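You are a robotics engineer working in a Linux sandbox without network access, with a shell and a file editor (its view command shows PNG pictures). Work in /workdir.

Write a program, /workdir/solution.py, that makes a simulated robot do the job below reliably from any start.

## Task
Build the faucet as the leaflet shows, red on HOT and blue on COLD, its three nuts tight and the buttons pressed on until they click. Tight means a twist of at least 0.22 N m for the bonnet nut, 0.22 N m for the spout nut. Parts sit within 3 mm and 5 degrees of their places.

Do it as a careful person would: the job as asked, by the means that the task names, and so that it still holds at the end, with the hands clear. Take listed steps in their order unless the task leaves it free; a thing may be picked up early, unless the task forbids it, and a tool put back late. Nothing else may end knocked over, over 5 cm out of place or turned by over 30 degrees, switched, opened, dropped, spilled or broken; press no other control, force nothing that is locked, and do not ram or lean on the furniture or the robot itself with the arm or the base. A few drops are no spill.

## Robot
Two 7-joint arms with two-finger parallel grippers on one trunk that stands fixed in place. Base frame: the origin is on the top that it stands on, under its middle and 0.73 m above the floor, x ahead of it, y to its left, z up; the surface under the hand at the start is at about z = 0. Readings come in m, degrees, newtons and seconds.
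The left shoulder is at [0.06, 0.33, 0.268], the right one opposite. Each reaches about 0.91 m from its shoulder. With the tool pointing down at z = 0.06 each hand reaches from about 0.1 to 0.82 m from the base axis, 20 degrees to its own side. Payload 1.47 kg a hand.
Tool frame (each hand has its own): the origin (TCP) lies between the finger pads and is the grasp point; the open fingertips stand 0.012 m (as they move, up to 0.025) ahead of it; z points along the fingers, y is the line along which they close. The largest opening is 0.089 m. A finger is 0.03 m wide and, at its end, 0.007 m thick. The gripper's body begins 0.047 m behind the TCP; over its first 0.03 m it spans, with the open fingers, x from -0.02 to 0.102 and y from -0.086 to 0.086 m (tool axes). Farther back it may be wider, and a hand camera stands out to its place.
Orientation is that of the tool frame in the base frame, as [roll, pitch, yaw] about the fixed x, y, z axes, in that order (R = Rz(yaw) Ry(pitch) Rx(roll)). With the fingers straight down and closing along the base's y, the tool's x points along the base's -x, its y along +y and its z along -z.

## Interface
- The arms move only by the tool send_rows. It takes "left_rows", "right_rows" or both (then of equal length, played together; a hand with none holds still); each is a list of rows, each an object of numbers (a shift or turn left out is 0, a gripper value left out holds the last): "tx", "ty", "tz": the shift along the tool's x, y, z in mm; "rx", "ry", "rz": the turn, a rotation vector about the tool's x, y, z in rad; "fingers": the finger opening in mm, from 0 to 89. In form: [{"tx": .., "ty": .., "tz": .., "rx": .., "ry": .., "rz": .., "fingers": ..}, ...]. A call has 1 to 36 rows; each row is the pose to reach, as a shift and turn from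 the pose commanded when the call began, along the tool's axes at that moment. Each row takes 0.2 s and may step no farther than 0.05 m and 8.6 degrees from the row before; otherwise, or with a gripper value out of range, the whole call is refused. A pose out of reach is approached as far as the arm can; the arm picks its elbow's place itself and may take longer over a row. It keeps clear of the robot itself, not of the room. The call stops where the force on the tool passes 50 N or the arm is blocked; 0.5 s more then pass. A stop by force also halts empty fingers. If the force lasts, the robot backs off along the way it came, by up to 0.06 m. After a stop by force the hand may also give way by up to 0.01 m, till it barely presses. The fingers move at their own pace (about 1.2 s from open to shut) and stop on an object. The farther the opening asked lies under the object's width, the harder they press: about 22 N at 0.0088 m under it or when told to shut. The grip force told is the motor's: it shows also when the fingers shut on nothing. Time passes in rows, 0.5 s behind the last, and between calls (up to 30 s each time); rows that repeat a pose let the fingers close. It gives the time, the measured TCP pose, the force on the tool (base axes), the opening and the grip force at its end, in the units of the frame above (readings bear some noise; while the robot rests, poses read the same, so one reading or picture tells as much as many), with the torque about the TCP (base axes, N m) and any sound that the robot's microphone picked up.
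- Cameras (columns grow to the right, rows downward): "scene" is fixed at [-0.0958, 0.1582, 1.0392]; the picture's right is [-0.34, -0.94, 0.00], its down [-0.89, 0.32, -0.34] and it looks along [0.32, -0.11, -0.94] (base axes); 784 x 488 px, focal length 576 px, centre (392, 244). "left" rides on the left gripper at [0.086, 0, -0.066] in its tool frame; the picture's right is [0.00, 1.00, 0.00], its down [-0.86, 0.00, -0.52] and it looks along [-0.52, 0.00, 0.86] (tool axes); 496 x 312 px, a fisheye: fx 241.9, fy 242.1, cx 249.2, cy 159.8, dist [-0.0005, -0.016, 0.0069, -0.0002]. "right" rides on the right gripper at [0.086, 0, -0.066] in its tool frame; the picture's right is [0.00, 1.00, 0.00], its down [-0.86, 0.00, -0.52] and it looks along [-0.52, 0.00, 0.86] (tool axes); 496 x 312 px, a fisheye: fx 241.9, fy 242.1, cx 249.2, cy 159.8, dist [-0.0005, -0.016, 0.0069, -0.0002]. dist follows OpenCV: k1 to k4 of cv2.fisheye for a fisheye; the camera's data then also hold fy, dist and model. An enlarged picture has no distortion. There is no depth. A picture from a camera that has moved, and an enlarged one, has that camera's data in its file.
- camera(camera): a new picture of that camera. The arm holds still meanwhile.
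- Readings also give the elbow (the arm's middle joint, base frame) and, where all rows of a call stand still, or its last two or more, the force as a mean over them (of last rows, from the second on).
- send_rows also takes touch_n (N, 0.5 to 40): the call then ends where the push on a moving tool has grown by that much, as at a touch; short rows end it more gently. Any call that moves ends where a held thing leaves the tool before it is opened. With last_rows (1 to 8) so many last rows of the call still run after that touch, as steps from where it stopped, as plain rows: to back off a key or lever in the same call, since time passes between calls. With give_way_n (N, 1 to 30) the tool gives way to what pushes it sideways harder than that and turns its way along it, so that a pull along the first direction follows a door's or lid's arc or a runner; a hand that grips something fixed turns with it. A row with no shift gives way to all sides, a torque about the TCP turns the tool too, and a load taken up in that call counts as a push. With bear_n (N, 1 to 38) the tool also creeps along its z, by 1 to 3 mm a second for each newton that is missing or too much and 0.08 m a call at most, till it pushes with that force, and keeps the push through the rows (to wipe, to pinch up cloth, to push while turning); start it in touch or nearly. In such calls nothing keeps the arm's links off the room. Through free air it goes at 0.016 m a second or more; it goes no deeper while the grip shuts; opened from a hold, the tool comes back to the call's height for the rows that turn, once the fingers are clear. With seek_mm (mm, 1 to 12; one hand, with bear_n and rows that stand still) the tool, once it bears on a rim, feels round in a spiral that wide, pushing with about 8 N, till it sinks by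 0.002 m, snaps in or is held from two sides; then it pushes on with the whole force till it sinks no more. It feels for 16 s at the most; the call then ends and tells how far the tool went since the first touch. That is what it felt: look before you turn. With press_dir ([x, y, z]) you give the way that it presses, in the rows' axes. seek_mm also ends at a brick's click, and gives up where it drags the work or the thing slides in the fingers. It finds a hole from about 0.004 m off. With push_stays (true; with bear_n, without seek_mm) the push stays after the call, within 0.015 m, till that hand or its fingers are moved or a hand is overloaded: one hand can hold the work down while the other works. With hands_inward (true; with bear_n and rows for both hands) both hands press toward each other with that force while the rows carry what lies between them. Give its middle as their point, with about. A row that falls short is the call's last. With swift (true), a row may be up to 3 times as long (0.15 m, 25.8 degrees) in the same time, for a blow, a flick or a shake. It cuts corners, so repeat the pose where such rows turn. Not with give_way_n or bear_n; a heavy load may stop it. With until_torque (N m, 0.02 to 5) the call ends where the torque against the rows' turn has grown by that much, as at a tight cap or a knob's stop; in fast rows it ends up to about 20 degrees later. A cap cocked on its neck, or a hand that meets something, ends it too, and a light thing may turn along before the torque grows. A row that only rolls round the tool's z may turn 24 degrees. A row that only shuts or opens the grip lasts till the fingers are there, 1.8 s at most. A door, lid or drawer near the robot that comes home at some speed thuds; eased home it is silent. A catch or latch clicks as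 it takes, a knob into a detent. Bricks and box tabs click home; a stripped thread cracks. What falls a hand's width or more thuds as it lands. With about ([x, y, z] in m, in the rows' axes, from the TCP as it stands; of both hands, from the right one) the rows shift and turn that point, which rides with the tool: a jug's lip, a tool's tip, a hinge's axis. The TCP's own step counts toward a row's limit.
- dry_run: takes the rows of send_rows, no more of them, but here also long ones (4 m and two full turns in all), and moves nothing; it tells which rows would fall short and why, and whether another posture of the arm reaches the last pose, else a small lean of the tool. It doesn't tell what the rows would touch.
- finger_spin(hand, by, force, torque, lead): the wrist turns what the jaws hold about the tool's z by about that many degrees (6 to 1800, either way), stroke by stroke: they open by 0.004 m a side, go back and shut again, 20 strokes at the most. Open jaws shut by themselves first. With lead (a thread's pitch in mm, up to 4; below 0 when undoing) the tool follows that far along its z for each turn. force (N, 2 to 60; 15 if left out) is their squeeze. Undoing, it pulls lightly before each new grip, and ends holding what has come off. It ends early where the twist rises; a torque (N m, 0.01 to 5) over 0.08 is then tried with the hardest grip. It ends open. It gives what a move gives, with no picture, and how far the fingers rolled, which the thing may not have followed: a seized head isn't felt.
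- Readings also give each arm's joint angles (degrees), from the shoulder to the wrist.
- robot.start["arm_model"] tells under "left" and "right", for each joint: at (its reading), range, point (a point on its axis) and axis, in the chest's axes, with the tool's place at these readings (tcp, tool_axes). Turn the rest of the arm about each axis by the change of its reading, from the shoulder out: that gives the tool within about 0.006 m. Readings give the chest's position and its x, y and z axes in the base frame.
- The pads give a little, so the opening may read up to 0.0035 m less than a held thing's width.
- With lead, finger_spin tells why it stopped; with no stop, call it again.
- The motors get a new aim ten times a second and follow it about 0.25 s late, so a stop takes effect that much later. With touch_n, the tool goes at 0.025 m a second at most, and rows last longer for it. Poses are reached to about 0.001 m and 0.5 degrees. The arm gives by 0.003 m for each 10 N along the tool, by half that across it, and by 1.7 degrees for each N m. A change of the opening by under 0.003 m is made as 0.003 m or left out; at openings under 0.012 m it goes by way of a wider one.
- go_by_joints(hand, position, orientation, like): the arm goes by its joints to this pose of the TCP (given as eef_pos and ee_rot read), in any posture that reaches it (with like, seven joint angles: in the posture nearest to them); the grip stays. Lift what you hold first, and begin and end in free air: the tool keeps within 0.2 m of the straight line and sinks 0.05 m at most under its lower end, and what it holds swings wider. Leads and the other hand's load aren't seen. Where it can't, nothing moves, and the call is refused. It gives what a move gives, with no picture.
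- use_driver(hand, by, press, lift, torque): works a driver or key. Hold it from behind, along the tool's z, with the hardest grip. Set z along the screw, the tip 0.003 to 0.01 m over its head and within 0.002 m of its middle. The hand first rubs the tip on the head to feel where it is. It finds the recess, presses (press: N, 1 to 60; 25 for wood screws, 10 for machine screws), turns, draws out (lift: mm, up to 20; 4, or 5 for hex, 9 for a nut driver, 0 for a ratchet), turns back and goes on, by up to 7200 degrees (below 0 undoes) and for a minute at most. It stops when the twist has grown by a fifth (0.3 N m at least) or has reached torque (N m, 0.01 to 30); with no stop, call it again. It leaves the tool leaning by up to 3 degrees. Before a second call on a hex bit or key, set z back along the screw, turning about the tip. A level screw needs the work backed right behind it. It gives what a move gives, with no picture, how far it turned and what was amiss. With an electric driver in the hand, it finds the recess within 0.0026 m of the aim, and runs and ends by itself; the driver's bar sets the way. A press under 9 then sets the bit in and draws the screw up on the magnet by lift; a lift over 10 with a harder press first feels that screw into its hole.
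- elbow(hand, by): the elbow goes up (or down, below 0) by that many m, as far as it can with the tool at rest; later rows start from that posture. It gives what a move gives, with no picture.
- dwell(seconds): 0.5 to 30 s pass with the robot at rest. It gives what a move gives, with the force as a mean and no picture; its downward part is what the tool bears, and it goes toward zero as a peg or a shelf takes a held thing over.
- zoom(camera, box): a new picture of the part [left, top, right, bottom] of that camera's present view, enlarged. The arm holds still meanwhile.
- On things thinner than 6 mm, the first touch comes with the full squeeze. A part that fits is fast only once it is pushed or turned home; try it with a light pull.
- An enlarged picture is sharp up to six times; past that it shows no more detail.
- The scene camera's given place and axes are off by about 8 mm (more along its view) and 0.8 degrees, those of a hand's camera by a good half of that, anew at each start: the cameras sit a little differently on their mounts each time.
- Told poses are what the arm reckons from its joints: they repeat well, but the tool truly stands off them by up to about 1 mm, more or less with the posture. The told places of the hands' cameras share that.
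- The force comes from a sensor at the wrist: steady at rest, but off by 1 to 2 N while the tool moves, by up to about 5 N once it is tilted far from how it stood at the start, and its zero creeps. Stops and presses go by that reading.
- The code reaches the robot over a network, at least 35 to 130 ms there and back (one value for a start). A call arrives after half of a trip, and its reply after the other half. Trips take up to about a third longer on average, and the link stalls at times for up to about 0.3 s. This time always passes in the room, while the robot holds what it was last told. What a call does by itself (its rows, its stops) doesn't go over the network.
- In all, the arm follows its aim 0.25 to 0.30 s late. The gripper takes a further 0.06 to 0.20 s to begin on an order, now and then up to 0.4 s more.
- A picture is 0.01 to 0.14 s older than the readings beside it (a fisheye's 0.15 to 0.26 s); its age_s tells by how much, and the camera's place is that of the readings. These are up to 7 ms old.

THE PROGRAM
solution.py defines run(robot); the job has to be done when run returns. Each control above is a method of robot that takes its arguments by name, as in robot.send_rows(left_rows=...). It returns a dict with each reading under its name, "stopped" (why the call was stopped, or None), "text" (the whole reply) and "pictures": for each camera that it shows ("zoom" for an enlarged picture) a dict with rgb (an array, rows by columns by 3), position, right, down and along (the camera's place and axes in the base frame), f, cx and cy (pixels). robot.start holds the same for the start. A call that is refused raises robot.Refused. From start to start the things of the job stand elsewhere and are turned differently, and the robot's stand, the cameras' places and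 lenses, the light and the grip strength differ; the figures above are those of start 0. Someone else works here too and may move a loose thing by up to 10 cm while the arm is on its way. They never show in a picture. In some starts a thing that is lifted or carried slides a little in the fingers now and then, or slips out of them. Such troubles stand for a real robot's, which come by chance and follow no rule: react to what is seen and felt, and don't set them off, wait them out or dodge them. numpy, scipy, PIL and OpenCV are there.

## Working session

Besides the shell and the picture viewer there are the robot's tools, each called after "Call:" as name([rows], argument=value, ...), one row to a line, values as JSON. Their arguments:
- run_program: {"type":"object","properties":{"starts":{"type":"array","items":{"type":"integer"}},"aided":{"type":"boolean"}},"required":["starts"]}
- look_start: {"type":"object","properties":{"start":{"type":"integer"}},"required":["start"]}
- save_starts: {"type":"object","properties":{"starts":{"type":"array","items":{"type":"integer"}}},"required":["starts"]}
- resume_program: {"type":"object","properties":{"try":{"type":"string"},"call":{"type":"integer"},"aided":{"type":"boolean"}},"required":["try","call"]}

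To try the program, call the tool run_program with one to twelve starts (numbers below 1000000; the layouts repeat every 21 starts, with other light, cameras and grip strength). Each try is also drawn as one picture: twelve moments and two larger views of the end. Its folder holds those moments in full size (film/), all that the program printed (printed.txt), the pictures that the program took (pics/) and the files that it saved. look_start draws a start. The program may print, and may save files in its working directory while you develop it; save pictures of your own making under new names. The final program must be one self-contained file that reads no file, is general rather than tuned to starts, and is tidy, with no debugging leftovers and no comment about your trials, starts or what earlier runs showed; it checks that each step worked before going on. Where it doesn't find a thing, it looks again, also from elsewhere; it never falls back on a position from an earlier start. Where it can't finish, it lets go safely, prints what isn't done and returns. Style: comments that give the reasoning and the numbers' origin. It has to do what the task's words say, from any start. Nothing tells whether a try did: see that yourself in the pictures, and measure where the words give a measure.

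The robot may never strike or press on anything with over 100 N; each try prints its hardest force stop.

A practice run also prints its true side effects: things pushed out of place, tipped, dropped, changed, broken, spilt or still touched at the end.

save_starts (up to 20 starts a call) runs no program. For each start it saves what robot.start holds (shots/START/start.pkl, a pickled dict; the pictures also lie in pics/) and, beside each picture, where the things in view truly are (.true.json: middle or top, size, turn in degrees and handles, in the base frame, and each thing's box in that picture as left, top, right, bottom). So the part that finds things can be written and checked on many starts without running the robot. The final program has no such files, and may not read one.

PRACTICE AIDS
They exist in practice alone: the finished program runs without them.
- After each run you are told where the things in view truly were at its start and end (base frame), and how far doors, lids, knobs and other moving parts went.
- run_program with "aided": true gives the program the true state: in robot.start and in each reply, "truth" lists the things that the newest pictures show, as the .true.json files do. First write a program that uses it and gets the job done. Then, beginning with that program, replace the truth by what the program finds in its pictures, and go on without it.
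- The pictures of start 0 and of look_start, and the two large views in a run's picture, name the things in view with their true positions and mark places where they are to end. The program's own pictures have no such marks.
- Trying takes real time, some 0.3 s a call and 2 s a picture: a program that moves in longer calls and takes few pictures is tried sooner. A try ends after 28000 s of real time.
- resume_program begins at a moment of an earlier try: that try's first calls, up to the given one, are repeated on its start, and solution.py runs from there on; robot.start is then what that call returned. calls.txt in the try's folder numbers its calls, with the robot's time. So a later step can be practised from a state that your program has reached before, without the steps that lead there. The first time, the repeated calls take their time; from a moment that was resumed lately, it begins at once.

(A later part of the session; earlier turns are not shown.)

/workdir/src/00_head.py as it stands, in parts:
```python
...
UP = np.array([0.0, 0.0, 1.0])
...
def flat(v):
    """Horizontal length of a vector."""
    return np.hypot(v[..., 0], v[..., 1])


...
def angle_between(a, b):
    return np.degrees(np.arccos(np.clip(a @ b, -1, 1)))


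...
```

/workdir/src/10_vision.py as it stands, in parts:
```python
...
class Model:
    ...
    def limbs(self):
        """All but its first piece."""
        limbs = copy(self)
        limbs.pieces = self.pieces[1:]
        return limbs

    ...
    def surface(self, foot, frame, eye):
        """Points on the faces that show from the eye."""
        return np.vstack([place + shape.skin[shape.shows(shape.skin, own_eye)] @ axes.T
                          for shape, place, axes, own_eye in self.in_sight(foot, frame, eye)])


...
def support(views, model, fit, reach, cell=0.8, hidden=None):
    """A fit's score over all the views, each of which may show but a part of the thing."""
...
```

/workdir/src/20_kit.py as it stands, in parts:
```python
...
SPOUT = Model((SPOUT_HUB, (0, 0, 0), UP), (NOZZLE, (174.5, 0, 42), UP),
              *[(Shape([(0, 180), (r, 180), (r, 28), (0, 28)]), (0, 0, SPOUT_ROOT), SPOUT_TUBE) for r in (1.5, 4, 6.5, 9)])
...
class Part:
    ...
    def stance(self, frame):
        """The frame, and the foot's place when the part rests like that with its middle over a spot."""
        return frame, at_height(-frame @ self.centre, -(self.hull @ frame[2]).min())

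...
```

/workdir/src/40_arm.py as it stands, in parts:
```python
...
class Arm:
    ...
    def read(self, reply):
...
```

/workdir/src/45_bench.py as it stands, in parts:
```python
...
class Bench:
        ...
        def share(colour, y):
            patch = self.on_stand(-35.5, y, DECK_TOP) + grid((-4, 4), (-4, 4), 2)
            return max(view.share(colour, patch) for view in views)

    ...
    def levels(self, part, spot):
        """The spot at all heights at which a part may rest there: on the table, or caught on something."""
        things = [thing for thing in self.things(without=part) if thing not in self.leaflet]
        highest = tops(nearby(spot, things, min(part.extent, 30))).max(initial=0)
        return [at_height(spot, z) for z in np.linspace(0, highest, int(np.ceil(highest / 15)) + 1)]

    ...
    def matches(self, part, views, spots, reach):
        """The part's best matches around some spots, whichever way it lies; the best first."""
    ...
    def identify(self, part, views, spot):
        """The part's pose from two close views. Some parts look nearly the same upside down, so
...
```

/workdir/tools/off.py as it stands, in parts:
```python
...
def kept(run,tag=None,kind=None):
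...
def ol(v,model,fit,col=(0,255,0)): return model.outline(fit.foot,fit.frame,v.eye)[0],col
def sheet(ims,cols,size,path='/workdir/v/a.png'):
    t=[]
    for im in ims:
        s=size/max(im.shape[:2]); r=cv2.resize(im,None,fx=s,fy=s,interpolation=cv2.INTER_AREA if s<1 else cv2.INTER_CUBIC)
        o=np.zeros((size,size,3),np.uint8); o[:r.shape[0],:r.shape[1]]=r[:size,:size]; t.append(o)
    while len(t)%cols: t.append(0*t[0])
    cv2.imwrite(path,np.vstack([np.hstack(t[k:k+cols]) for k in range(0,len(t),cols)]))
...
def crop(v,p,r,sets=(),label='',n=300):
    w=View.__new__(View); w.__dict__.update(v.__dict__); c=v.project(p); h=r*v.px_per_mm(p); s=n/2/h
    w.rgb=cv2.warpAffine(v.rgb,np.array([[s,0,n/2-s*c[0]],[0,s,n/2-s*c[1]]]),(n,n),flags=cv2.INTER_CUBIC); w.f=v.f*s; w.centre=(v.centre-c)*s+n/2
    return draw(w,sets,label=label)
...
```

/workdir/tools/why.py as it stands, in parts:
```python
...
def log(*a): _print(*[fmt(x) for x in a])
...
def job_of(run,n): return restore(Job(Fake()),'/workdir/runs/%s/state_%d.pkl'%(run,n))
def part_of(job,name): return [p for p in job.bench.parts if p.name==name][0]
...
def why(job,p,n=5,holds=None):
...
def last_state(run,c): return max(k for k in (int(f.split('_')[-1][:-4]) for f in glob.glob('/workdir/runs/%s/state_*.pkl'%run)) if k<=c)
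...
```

View /workdir/v/a.png

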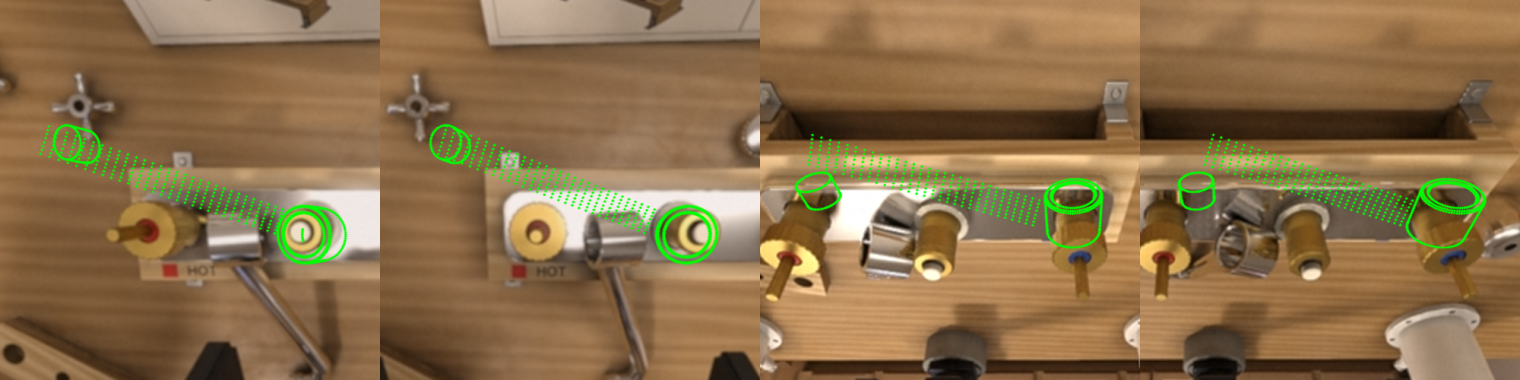

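```bash
cd /workdir; cat > /tmp/t.py <<'E'
exec(open('/workdir/tools/why.py').read())
ims=[]
def parts(V,f):
    return 'edges',support(V,SPOUT,f,3),'limbs',support(V,SPOUT.limbs(),f,3),'grey',[v.share('chrome',SPOUT.surface(f.foot,f.frame,v.eye)) for v in V]
for r,c,mid in (('053_start132',523,(282,-21,0)),('053_start128',573,(289,27,0))):
    job=job_of(r,last_state(r,c+1)); p=part_of(job,'spout'); b=job.bench; spot=np.array(mid,float)
    K=kept(r,'wide','spout'); pairs=[K[k:k+2] for k in range(0,len(K),2)]
    pairs=sorted(pairs,key=lambda P:flat(P[0][3][0]-spot))[:2]
    for P in pairs:
        V=[k[2] for k in P]; t=time.time()
        M=b.matches(p,V,b.levels(p,spot),35); log(r,P[0][3][0],V[0].eye,[(m.score,m.foot+m.frame@p.centre,angle_between(m.frame[:,2],UP)) for m in M[:3]],time.time()-t)
        t=time.time(); f=b.identify(p,V,M[0].foot-p.stance(M[0].frame)[1]); log('   identify',f.score,f.foot+f.frame@p.centre,f.frame[2],time.time()-t,parts(V,f))
        ims+=[crop(v,f.foot+f.frame@p.centre,130,[ol(v,SPOUT,f)],n=500) for v in V]
sheet(ims,4,380)
E
python3 /tmp/t.py
```

```text
053_start132 [287.8  -8.6   0. ] [438.1 -99.5 334.1] ((0.15 [291.1 -17.6  70.1] 102.34) (0.14 [291.1 -20.9  70.1] 102.34) (0.12 [296.7 -16.8  70.1] 102.34)) 12.20
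   identify 0.03 [293.3  23.9  24.8] [-0.2  0.   1. ] 26.75 (edges 0.17 limbs 0.12 grey (0.44 0.16))
053_start132 [295.5 -30.6   0. ] [ 99.2  38.6 211.3] ((0.32 [282.  -19.3  59.7] 88.12) (0.12 [288.7 -29.1  29.5] 47.43) (0.12 [290.5 -27.   29.5] 47.43)) 11.86
   identify 0.20 [291.6 -20.   38. ] [-0.  -1.  -0.1] 14.80 (edges 0.32 limbs 0.38 grey (0.27 0.62))
053_start128 [289.2  27.5   0. ] [355.  148.3 269. ] ((0.26 [279.3  26.9  70.1] 102.34) (0.19 [279.8  30.8  70.1] 102.34) (0.17 [287.9  30.8  82.7] 102.34)) 30.20
   identify 0.29 [275.2  -1.7  20.1] [-0.  -1.  -0.1] 13.90 (edges 0.21 limbs 0.45 grey (0.22 0.68))
053_start128 [289.1  27.6   0. ] [286.5 -45.3 289.6] ((0.15 [282.9  22.6  68.5] 42.00) (0.12 [315.9  -2.2  72.3] 88.12) (0.11 [286.1  16.3  70.1] 102.34)) 29.66
   identify 0.43 [279.8  20.4  60.9] [-0.4 -0.9 -0.3] 16.15 (edges 0.44 limbs 0.50 grey (0.54 0.67))
```

View /workdir/v/a.png

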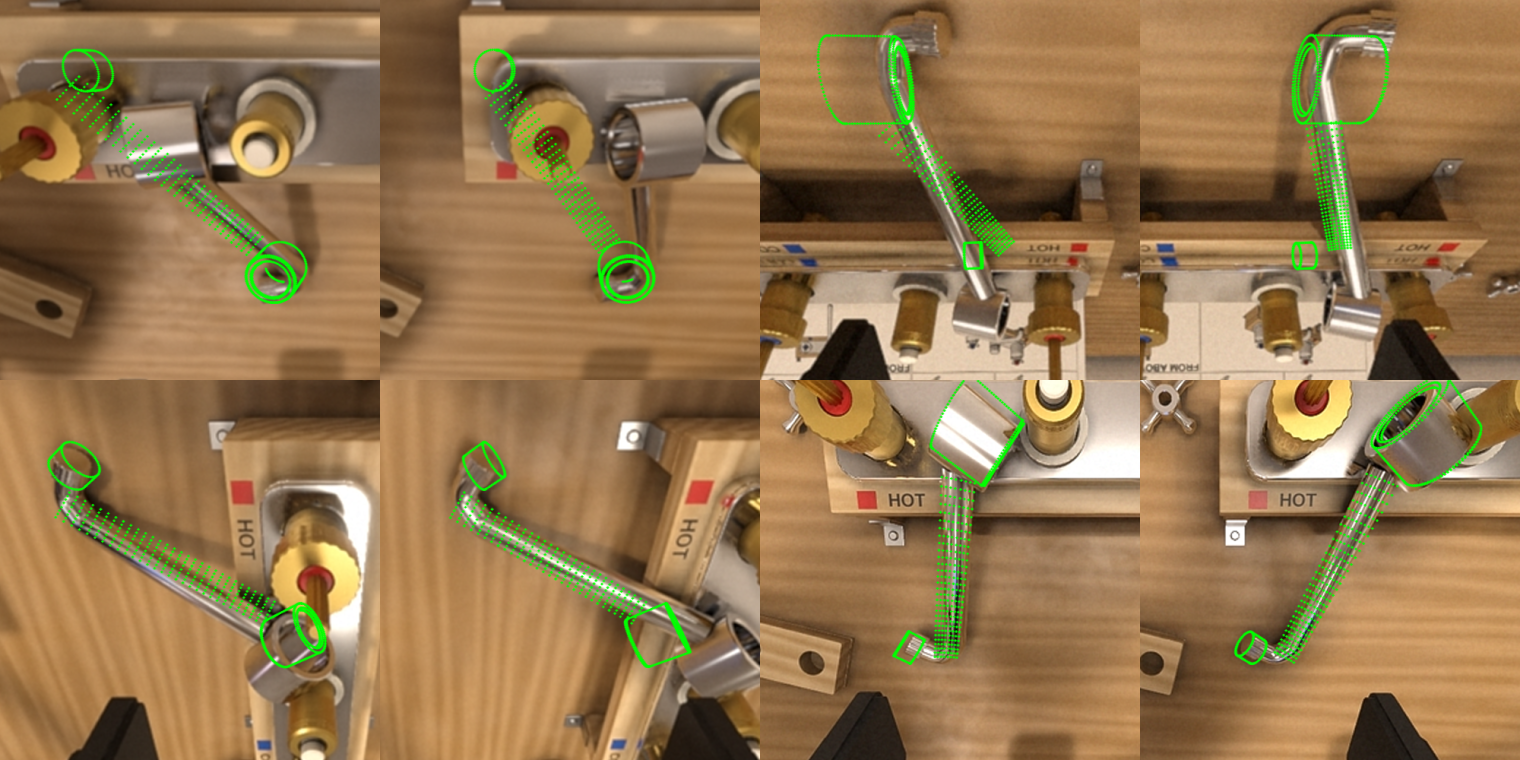

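```bash
cd /workdir && wc -l src/*.py && cat tools/build.sh && cat /tmp/t.py | head -80
```

```text
    70 src/00_head.py
   395 src/10_vision.py
   198 src/20_kit.py
   121 src/30_room.py
   129 src/35_holds.py
   269 src/40_arm.py
   302 src/45_bench.py
    71 src/50_move.py
   216 src/55_look.py
   293 src/60_handle.py
   230 src/70_job.py
    11 src/90_run.py
    86 src/dev.py
    30 src/dev_drop.py
     3 src/dev_run.py
    23 src/dev_survey.py
    10 src/dev_x.py
  2457 total
#!/bin/bash
# build.sh [dev run file]  (no argument: final program)
cd /workdir
if [ -n "$1" ]; then cat src/[0-9]*.py src/dev.py src/$1.py > solution.py; else cat src/[0-9]*.py | python3 tools/strip_log.py > solution.py; fi
python3 -c "import ast;ast.parse(open('solution.py').read())"
exec(open('/workdir/tools/why.py').read())
ims=[]
def parts(V,f):
    return 'edges',support(V,SPOUT,f,3),'limbs',support(V,SPOUT.limbs(),f,3),'grey',[v.share('chrome',SPOUT.surface(f.foot,f.frame,v.eye)) for v in V]
for r,c,mid in (('053_start132',523,(282,-21,0)),('053_start128',573,(289,27,0))):
    job=job_of(r,last_state(r,c+1)); p=part_of(job,'spout'); b=job.bench; spot=np.array(mid,float)
    K=kept(r,'wide','spout'); pairs=[K[k:k+2] for k in range(0,len(K),2)]
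    pairs=sorted(pairs,key=lambda P:flat(P[0][3][0]-spot))[:2]
    for P in pairs:
        V=[k[2] for k in P]; t=time.time()
        M=b.matches(p,V,b.levels(p,spot),35); log(r,P[0][3][0],V[0].eye,[(m.score,m.foot+m.frame@p.centre,angle_between(m.frame[:,2],UP)) for m in M[:3]],time.time()-t)
        t=time.time(); f=b.identify(p,V,M[0].foot-p.stance(M[0].frame)[1]); log('   identify',f.score,f.foot+f.frame@p.centre,f.frame[2],time.time()-t,parts(V,f))
        ims+=[crop(v,f.foot+f.frame@p.centre,130,[ol(v,SPOUT,f)],n=500) for v in V]
sheet(ims,4,380)
```

```bash
cd /workdir && cat src/00_head.py src/20_kit.py
```

```text
"""Builds the two-handle faucet in the order of its leaflet.

Lengths are in mm and angles in degrees, unless a name or comment says otherwise.
"""
from collections import namedtuple
from copy import copy
from functools import lru_cache
from itertools import compress, islice, product

import cv2
import numpy as np
from scipy import ndimage
from scipy.linalg import block_diag
from scipy.optimize import least_squares
from scipy.spatial.transform import Rotation

UP = np.array([0.0, 0.0, 1.0])


class Trouble(Exception):
    """A step did not work out; the text says what was seen or felt."""


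def unit(v):
    return v / np.linalg.norm(v, axis=-1, keepdims=True)


def wrap(angle, period=360.0):
    return (angle + period / 2) % period - period / 2


def heading(angle):
    a = np.radians(angle)
    return np.stack([np.cos(a), np.sin(a), 0 * a], -1)


def bearing(v):
    return np.degrees(np.arctan2(v[..., 1], v[..., 0]))


def flat(v):
    """Horizontal length of a vector."""
    return np.hypot(v[..., 0], v[..., 1])


def at_height(point, z):
    return np.array([point[0], point[1], z], float)


def turn(rotvec):
    return cv2.Rodrigues(np.array(rotvec, float))[0]


def yawed(angle):
    return turn(np.radians(angle) * UP)


def angle_between(a, b):
    return np.degrees(np.arccos(np.clip(a @ b, -1, 1)))


def sight_lines(points, eye, steps):
    """For each point, the points that many mm nearer to the eye."""
    return points[:, None] + steps[:, None] * unit(eye - points)[:, None]


def frame_around(axis):
    """Columns: two directions across the axis, then the axis."""
    first = unit(np.cross([0.0, 1.0, 0.0] if abs(axis[1]) < 0.9 else [1.0, 0.0, 0.0], axis))
    return np.column_stack([first, np.cross(axis, first), axis])


# ---------------------------------------------------------------- the kit

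# All sections were measured by fitting circles to enlarged pictures from several sides. The posts'
# heights count from their tops.
SIDE_POST = Shape([(10.25, -20), (10.25, -1.45), (11.55, 0), (13.75, 0), (15, -1.4), (15, -20)], (1, 2, 3, 4))
CENTRE_POST = Shape([(6.72, -20), (6.72, -1.65), (8.2, 0), (12.5, 0), (14.05, -1.8), (14.05, -20)], (1, 2, 3, 4))
POST_SPACING = 102.0
POST_TOP = {1: 109.2, 0: 125.0, -1: 109.2}  # left, centre and right
POST = {side: Model((SIDE_POST if side else CENTRE_POST, (0, 0, 0), UP)) for side in POST_TOP}
BODY = Model(*[(SIDE_POST if side else CENTRE_POST, (0, side * POST_SPACING, top - POST_TOP[0]), UP)
               for side, top in POST_TOP.items()])


def rectangle(x, y, z, corner=0):
    """Its four sides, each stopping short of a rounded corner."""
    return [((corner - x, side * y, z), (x - corner, side * y, z)) for side in (-1, 1)] \
        + [((side * x, corner - y, z), (side * x, y - corner, z)) for side in (-1, 1)]


PLATE_HOLE, PLATE_END_HOLE = (Shape([(r + 1.2, 10.2), (r, 11.4), (r, 13.2), (r + 0.8, 14), (26, 14), (25, 10.2)], range(4))
                              for r in (14.6, 15.5))
PLATE = Model((PLATE_HOLE, (0, 0, 0), UP), *[(PLATE_END_HOLE, (x, 0, 0), UP) for x in (-POST_SPACING, POST_SPACING)],
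              edges=rectangle(129, 27, 13, 13), underside=rectangle(128.5, 26.5, 0.5, 13) + rectangle(121, 18.8, 0))

SPOUT_HUB = Shape([(15.9, 0), (14.5, 1.4), (14.5, 30.2), (15.2, 31), (18.6, 31), (19.4, 29.8), (19.4, 0)], range(7))
SPOUT_ROOT, SPOUT_RISE = 6.3, 0.437  # its tube points at a spot that far up the hub's axis, and has this slope
SPOUT_TUBE = unit(np.array([1.0, 0.0, SPOUT_RISE]))
NOZZLE = Shape([(0, 14), (11.5, 14), (11.5, 0), (0, 0)], (1, 2))
# The tube is 9 in radius, but what it mirrors makes clearer edges all across it.
SPOUT = Model((SPOUT_HUB, (0, 0, 0), UP), (NOZZLE, (174.5, 0, 42), UP),
              *[(Shape([(0, 180), (r, 180), (r, 28), (0, 28)]), (0, 0, SPOUT_ROOT), SPOUT_TUBE) for r in (1.5, 4, 6.5, 9)])

HANDLE_HUB = Shape([(6.2, 0), (4.6, 1.5), (4.6, 15.4), (4.9, 16), (9.3, 16), (10.5, 14.4), (10.5, 1), (9.8, 0)],
                   (0, 1, 3, 4, 5, 7))
HANDLE_ARM = Shape([(0, 28), (3.3, 28), (4.8, 26.5), (4.8, 22.5), (3.6, 20), (3.6, 12), (0, 12)], (1,))
HANDLE = Model((HANDLE_HUB, (0, 0, 0), UP), *[(HANDLE_ARM, (0, 0, 9), heading(a)) for a in (0.0, 90.0, 180.0, 270.0)])

DIVERTER = Model.turned([(0, 34), (5.2, 34), (6.2, 32.9), (6.2, 27.3), (6.2, 26.1), (6.2, 7.2), (6.2, 6), (6.2, 1.6),
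                         (4.6, 0), (0, 0)], range(1, 9))
SEAL = Model.turned([(4.9, 0), (4.4, 0.7), (4.4, 13.3), (4.9, 14), (8.4, 14), (9.5, 12.6), (9.5, 1.4), (8.4, 0)],
                    (0, 3, 4, 5, 6, 7))
RING = Model.turned([(15.3, 0), (14.3, 1), (14.3, 7), (15.3, 8), (19.35, 8), (20, 7.3), (20, 0.7), (19.35, 0)], range(8))
CARTRIDGE = Model.turned([(0, 64), (3.2, 64), (4.3, 62.5), (4.3, 31), (6.6, 31), (7.5, 30), (7.5, 25.5), (12.3, 25.5),
                          (13, 24.7), (13, 22), (9.7, 22), (9.7, 1.6), (8.1, 0), (0, 0)], (1, 4, 5, 7, 8, 9, 11, 12))
BONNET_NUT = Model.turned([(16.5, 0), (15.2, 1.3), (15.2, 13), (8.1, 13), (8.1, 17), (18.4, 17), (19, 16), (19, 0)],
                          (0, 1, 3, 4, 6, 7))
SHROUD = Model.turned([(21.8, 0), (20.3, 1.5), (20.3, 46), (5.2, 46), (5.2, 50), (14, 48.6), (22.3, 45.8), (24, 43),
                       (24, 0)], (0, 1, 4, 6, 8))
SPOUT_NUT = Model.turned([(15.7, 0), (14.3, 1.4), (14.3, 16), (0, 16), (0, 22), (10, 21.5), (16.9, 20.3), (18.3, 18.4),
                          (18.3, 0)], (0, 1, 6, 7, 8))
BUTTON = Model.turned([(5.8, 0), (4.6, 1.2), (4.6, 8), (0, 8), (0, 12), (7, 12), (8.5, 9.8), (8.5, 0)], (0, 1, 5, 6, 7))

# The leaflet stands behind the faucet and leans back by 28 degrees.
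LEAFLET_WIDTH, LEAFLET_TOP = 430.0, 270.0
LEAFLET_RISE = np.array([np.tan(np.radians(28)), 0.0, 1.0])  # per mm of height


def leaflet_model(ends, sides, height):
    """The leaflet's foot line between two values of y, and its rising edges at those of sides."""
    return Model(edges=[[(0, y, 0) for y in ends]] + [[(0, y, 0), (0, y, 0) + height * LEAFLET_RISE] for y in sides])


# hull: upright cylinders (x, z, radius, height) that contain the part
# period: the turn after which it looks the same, or 0 if it is round
# tips: how far over its foot the fingertips stay, clear of what it goes into
# share: how much of its length a hand covers that passes it on to the other hand
# widths: between the jaws, at its top and at its foot
# entry, stop, seat: the foot's height where it meets what it goes on, where the hand can lower it
#     no further, and where it ends up; all found by touch
Kind = namedtuple("Kind", "model colour hull period tips share widths entry stop seat")
KINDS = {
    "plate": Kind(PLATE, "chrome", [(x, 0, 28, 14) for x in np.linspace(-104, 104, 9)], 180,
                  5, 6, (54, 54), 125, 63, 63),
    "diverter": Kind(DIVERTER, "white", [(0, 0, 6.5, 34)], 0, 22, 14, (12.4, 12.4), 125, 103, 99),
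    "seal": Kind(SEAL, "black", [(0, 0, 9.5, 14)], 0, 7, 6, (19, 19), 109.2, 102.2, 73),
    "ring": Kind(RING, "white", [(0, 0, 20, 8)], 0, 1.5, 6.5, (40, 40), 133, 77, 77),
    "cartridge": Kind(CARTRIDGE, None, [(0, 0, 9.7, 22), (0, 22, 13, 4), (0, 26, 4, 38)], 0,
                      38, 19, (8.5, 19.4), 109.2, 87, 87),
    "bonnet nut": Kind(BONNET_NUT, "brass", [(0, 0, 19.5, 17)], 0, 3, 13, (38.5, 38.5), 151, 108, 101.3),
    "spout": Kind(SPOUT, "chrome", [(0, 0, 19.5, 31), (174.5, 42, 12, 41)]
                  + [(x, SPOUT_RISE * x - 4, 10, 21) for x in range(28, 160, 12)], 360, 29, 0, (18, 18), 133, 85, 85),
    "shroud": Kind(SHROUD, "chrome", [(0, 0, 24, 50)], 0, 20, 26, (48, 48), 151, 77, 77),
    "spout nut": Kind(SPOUT_NUT, "chrome", [(0, 0, 19, 22)], 0, 8, 14, (37.5, 37.5), 133, 124, 117),
    "handle": Kind(HANDLE, "chrome", [(0, 0, 28, 16)], 90, 2.5, 13, (42, 42), 151, 127, 127),
    "button": Kind(BUTTON, None, [(0, 0, 8.5, 12)], 0, 3, 5, (17, 17), 151, 143.5, 143.5),
}
CAPS = "bonnet nut", "shroud", "spout nut", "handle"  # these go neither into a post nor all the way over it
TOP, FOOT = 0, 1  # the ends of a part
# How a part may be tipped about its x and y: on the bare table, and when it leans on something. The
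# spout sinks onto its nozzle or lies on its side, and a cartridge lies on its foot and its flange.
# With one end on the deck, the spout slopes by about 30 degrees.
RESTING = {"plate": [(0, 0), (180, 0)], "handle": [(0, 0), (180, 0)], "spout": [(0, 14), (96, 4), (-96, 4)],
           "cartridge": [(0, 0), (81, 0)], None: [(0, 0), (90, 0), (180, 0)]}
PROPPED = {"plate": [], "handle": [(20, 0), (14, 14), (160, 0), (113, 113)],
           "spout": [(0, 0), (0, 7), (0, 42)]
           + [(side * x, y) for side in (-1, 1) for x, y in ((45, 15), (150, -20), (85, 57), (78, -41))],
           "cartridge": [(tilt, 0) for tilt in (15, 32, 48, 65, 95, 110, 125)],
           None: [(tilt, 0) for tilt in range(15, 180, 15) if tilt != 90]}


class Part:
    def __init__(self, kind_name, post="centre"):
        self.kind_name, self.kind, self.post = kind_name, KINDS[kind_name], post
        self.name = kind_name if post == "centre" else post + " " + kind_name
        self.colour = self.kind.colour or {"hot": "red", "cold": "blue"}[post]
        self.reversible = kind_name in ("seal", "ring")  # their two ends are alike
        self.radius = max(radius for _, _, radius, _ in self.kind.hull)
        self.height = max(z + height for x, z, _, height in self.kind.hull if abs(x) < 1)
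        around = heading(np.arange(0, 360, 30.0))
        self.hull = np.vstack([[x, 0, z + rise] + radius * around  # points in its own axes
                               for x, z, radius, height in self.kind.hull for rise in (0, height)])
        self.centre = (self.hull.min(0) + self.hull.max(0)) / 2
        self.extent = np.linalg.norm(self.hull - self.centre, axis=1).max()
        self.cell = np.clip(self.extent / 45, 0.7, 1.5)  # of the edge field in which it is searched for
        self.foot = None  # the middle of its underside; None while it is held or missing
        self.frame = LEVEL
        self.last_place = None
        self.failed_yaws = []  # of the grasps that did not get it
        self.found_at, self.seen_from = [], []
        self.on_post = self.done = False

    def lose(self, near):
        self.foot, self.last_place, self.on_post = None, near, False

    @property
    def axis(self):
        return self.frame[:, 2]

    @property
    def middle(self):
        return self.foot + self.frame @ self.centre

    @property
    def yaw(self):
        return bearing(self.frame[:, 0])

    @property
    def top(self):
        return max(top for _, _, top, *_ in self.prisms())

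    def outline(self):
        return self.foot + self.hull @ self.frame.T

    def stance(self, frame):
        """The frame, and the foot's place when the part rests like that with its middle over a spot."""
        return frame, at_height(-frame @ self.centre, -(self.hull @ frame[2]).min())

    def settled(self, frame):
        """The nearest frame in which it stays on the bare table."""
        ups = [turn(np.radians([*tip, 0]))[2] for tip in RESTING.get(self.kind_name, RESTING[None])]
        if not self.kind.period:
            ups = [flat(up) * heading(bearing(frame[2])) + up[2] * UP for up in ups]
        up = frame @ max(ups, key=lambda up: up @ frame[2])
        return turn(np.radians(angle_between(up, UP)) * heading(bearing(up) - 90)) @ frame

    def rests(self, frame, within=6):
        return bool(angle_between(self.settled(frame)[2], frame[2]) < within)

    def stances(self, propped):
        """The ways in which it may lie after a fall, so finely that its outline is within 2.5 mm of one."""
        stances = []
        for tips in (RESTING, PROPPED)[:1 + propped]:
            for tip in tips.get(self.kind_name, tips[None]):
                tipped = turn(np.radians([*tip, 0]))
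                sweep = self.extent * (1 if self.kind.period else flat(tipped[:, 2]))
                period = 360 if flat(tipped[:, 2]) > 0.1 else self.kind.period
                yaws = np.linspace(0, period, int(np.radians(period) * sweep / 5) + 1, endpoint=False)
                stances += [self.stance(yawed(yaw) @ tipped) for yaw in yaws if tip[0] <= 90 or not self.reversible]
        return stances

    def painted(self, views, fit):
        """Discounts a fit that lacks the part's colour. Chrome mostly mirrors what is around it, except
        for the spout's tube, which has the grey of the ceiling all along."""
        faces = [(view, self.kind.model.surface(fit.foot, fit.frame, view.eye)) for view in views]
        paint = sum(view.share(self.colour, points) for view, points in faces)
        shown = sum(view.inside(view.project(points)).mean() for view, points in faces)
        enough = 0.65 if self.kind_name == "spout" else 0.12 if self.colour == "chrome" else 0.3
        return fit._replace(score=fit.score * min(1.0, paint / max(shown, 0.7) / enough))

    def prisms(self):
        prisms = []
        for x, z, radius, height in self.kind.hull:
            middle = self.foot + self.frame @ [x, 0, z + height / 2]
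            half = height / 2 * abs(self.axis[2]) + radius * flat(self.axis)
            prisms.append(prism(middle, middle[2] + half, radius, bearing(self.axis), height * flat(self.axis),
                                bottom=middle[2] - half))
        return prisms


def parts_in_order():
    """The leaflet's steps 2 to 8; the body of step 1 already stands on its stand."""
    def pair(kind_name):
        return [Part(kind_name, "hot"), Part(kind_name, "cold")]

    return [Part("plate"), Part("diverter"), *pair("seal"), *pair("cartridge"), Part("ring"), *pair("bonnet nut"),
            Part("spout"), *pair("shroud"), Part("spout nut"), *pair("handle"), *pair("button")]
```

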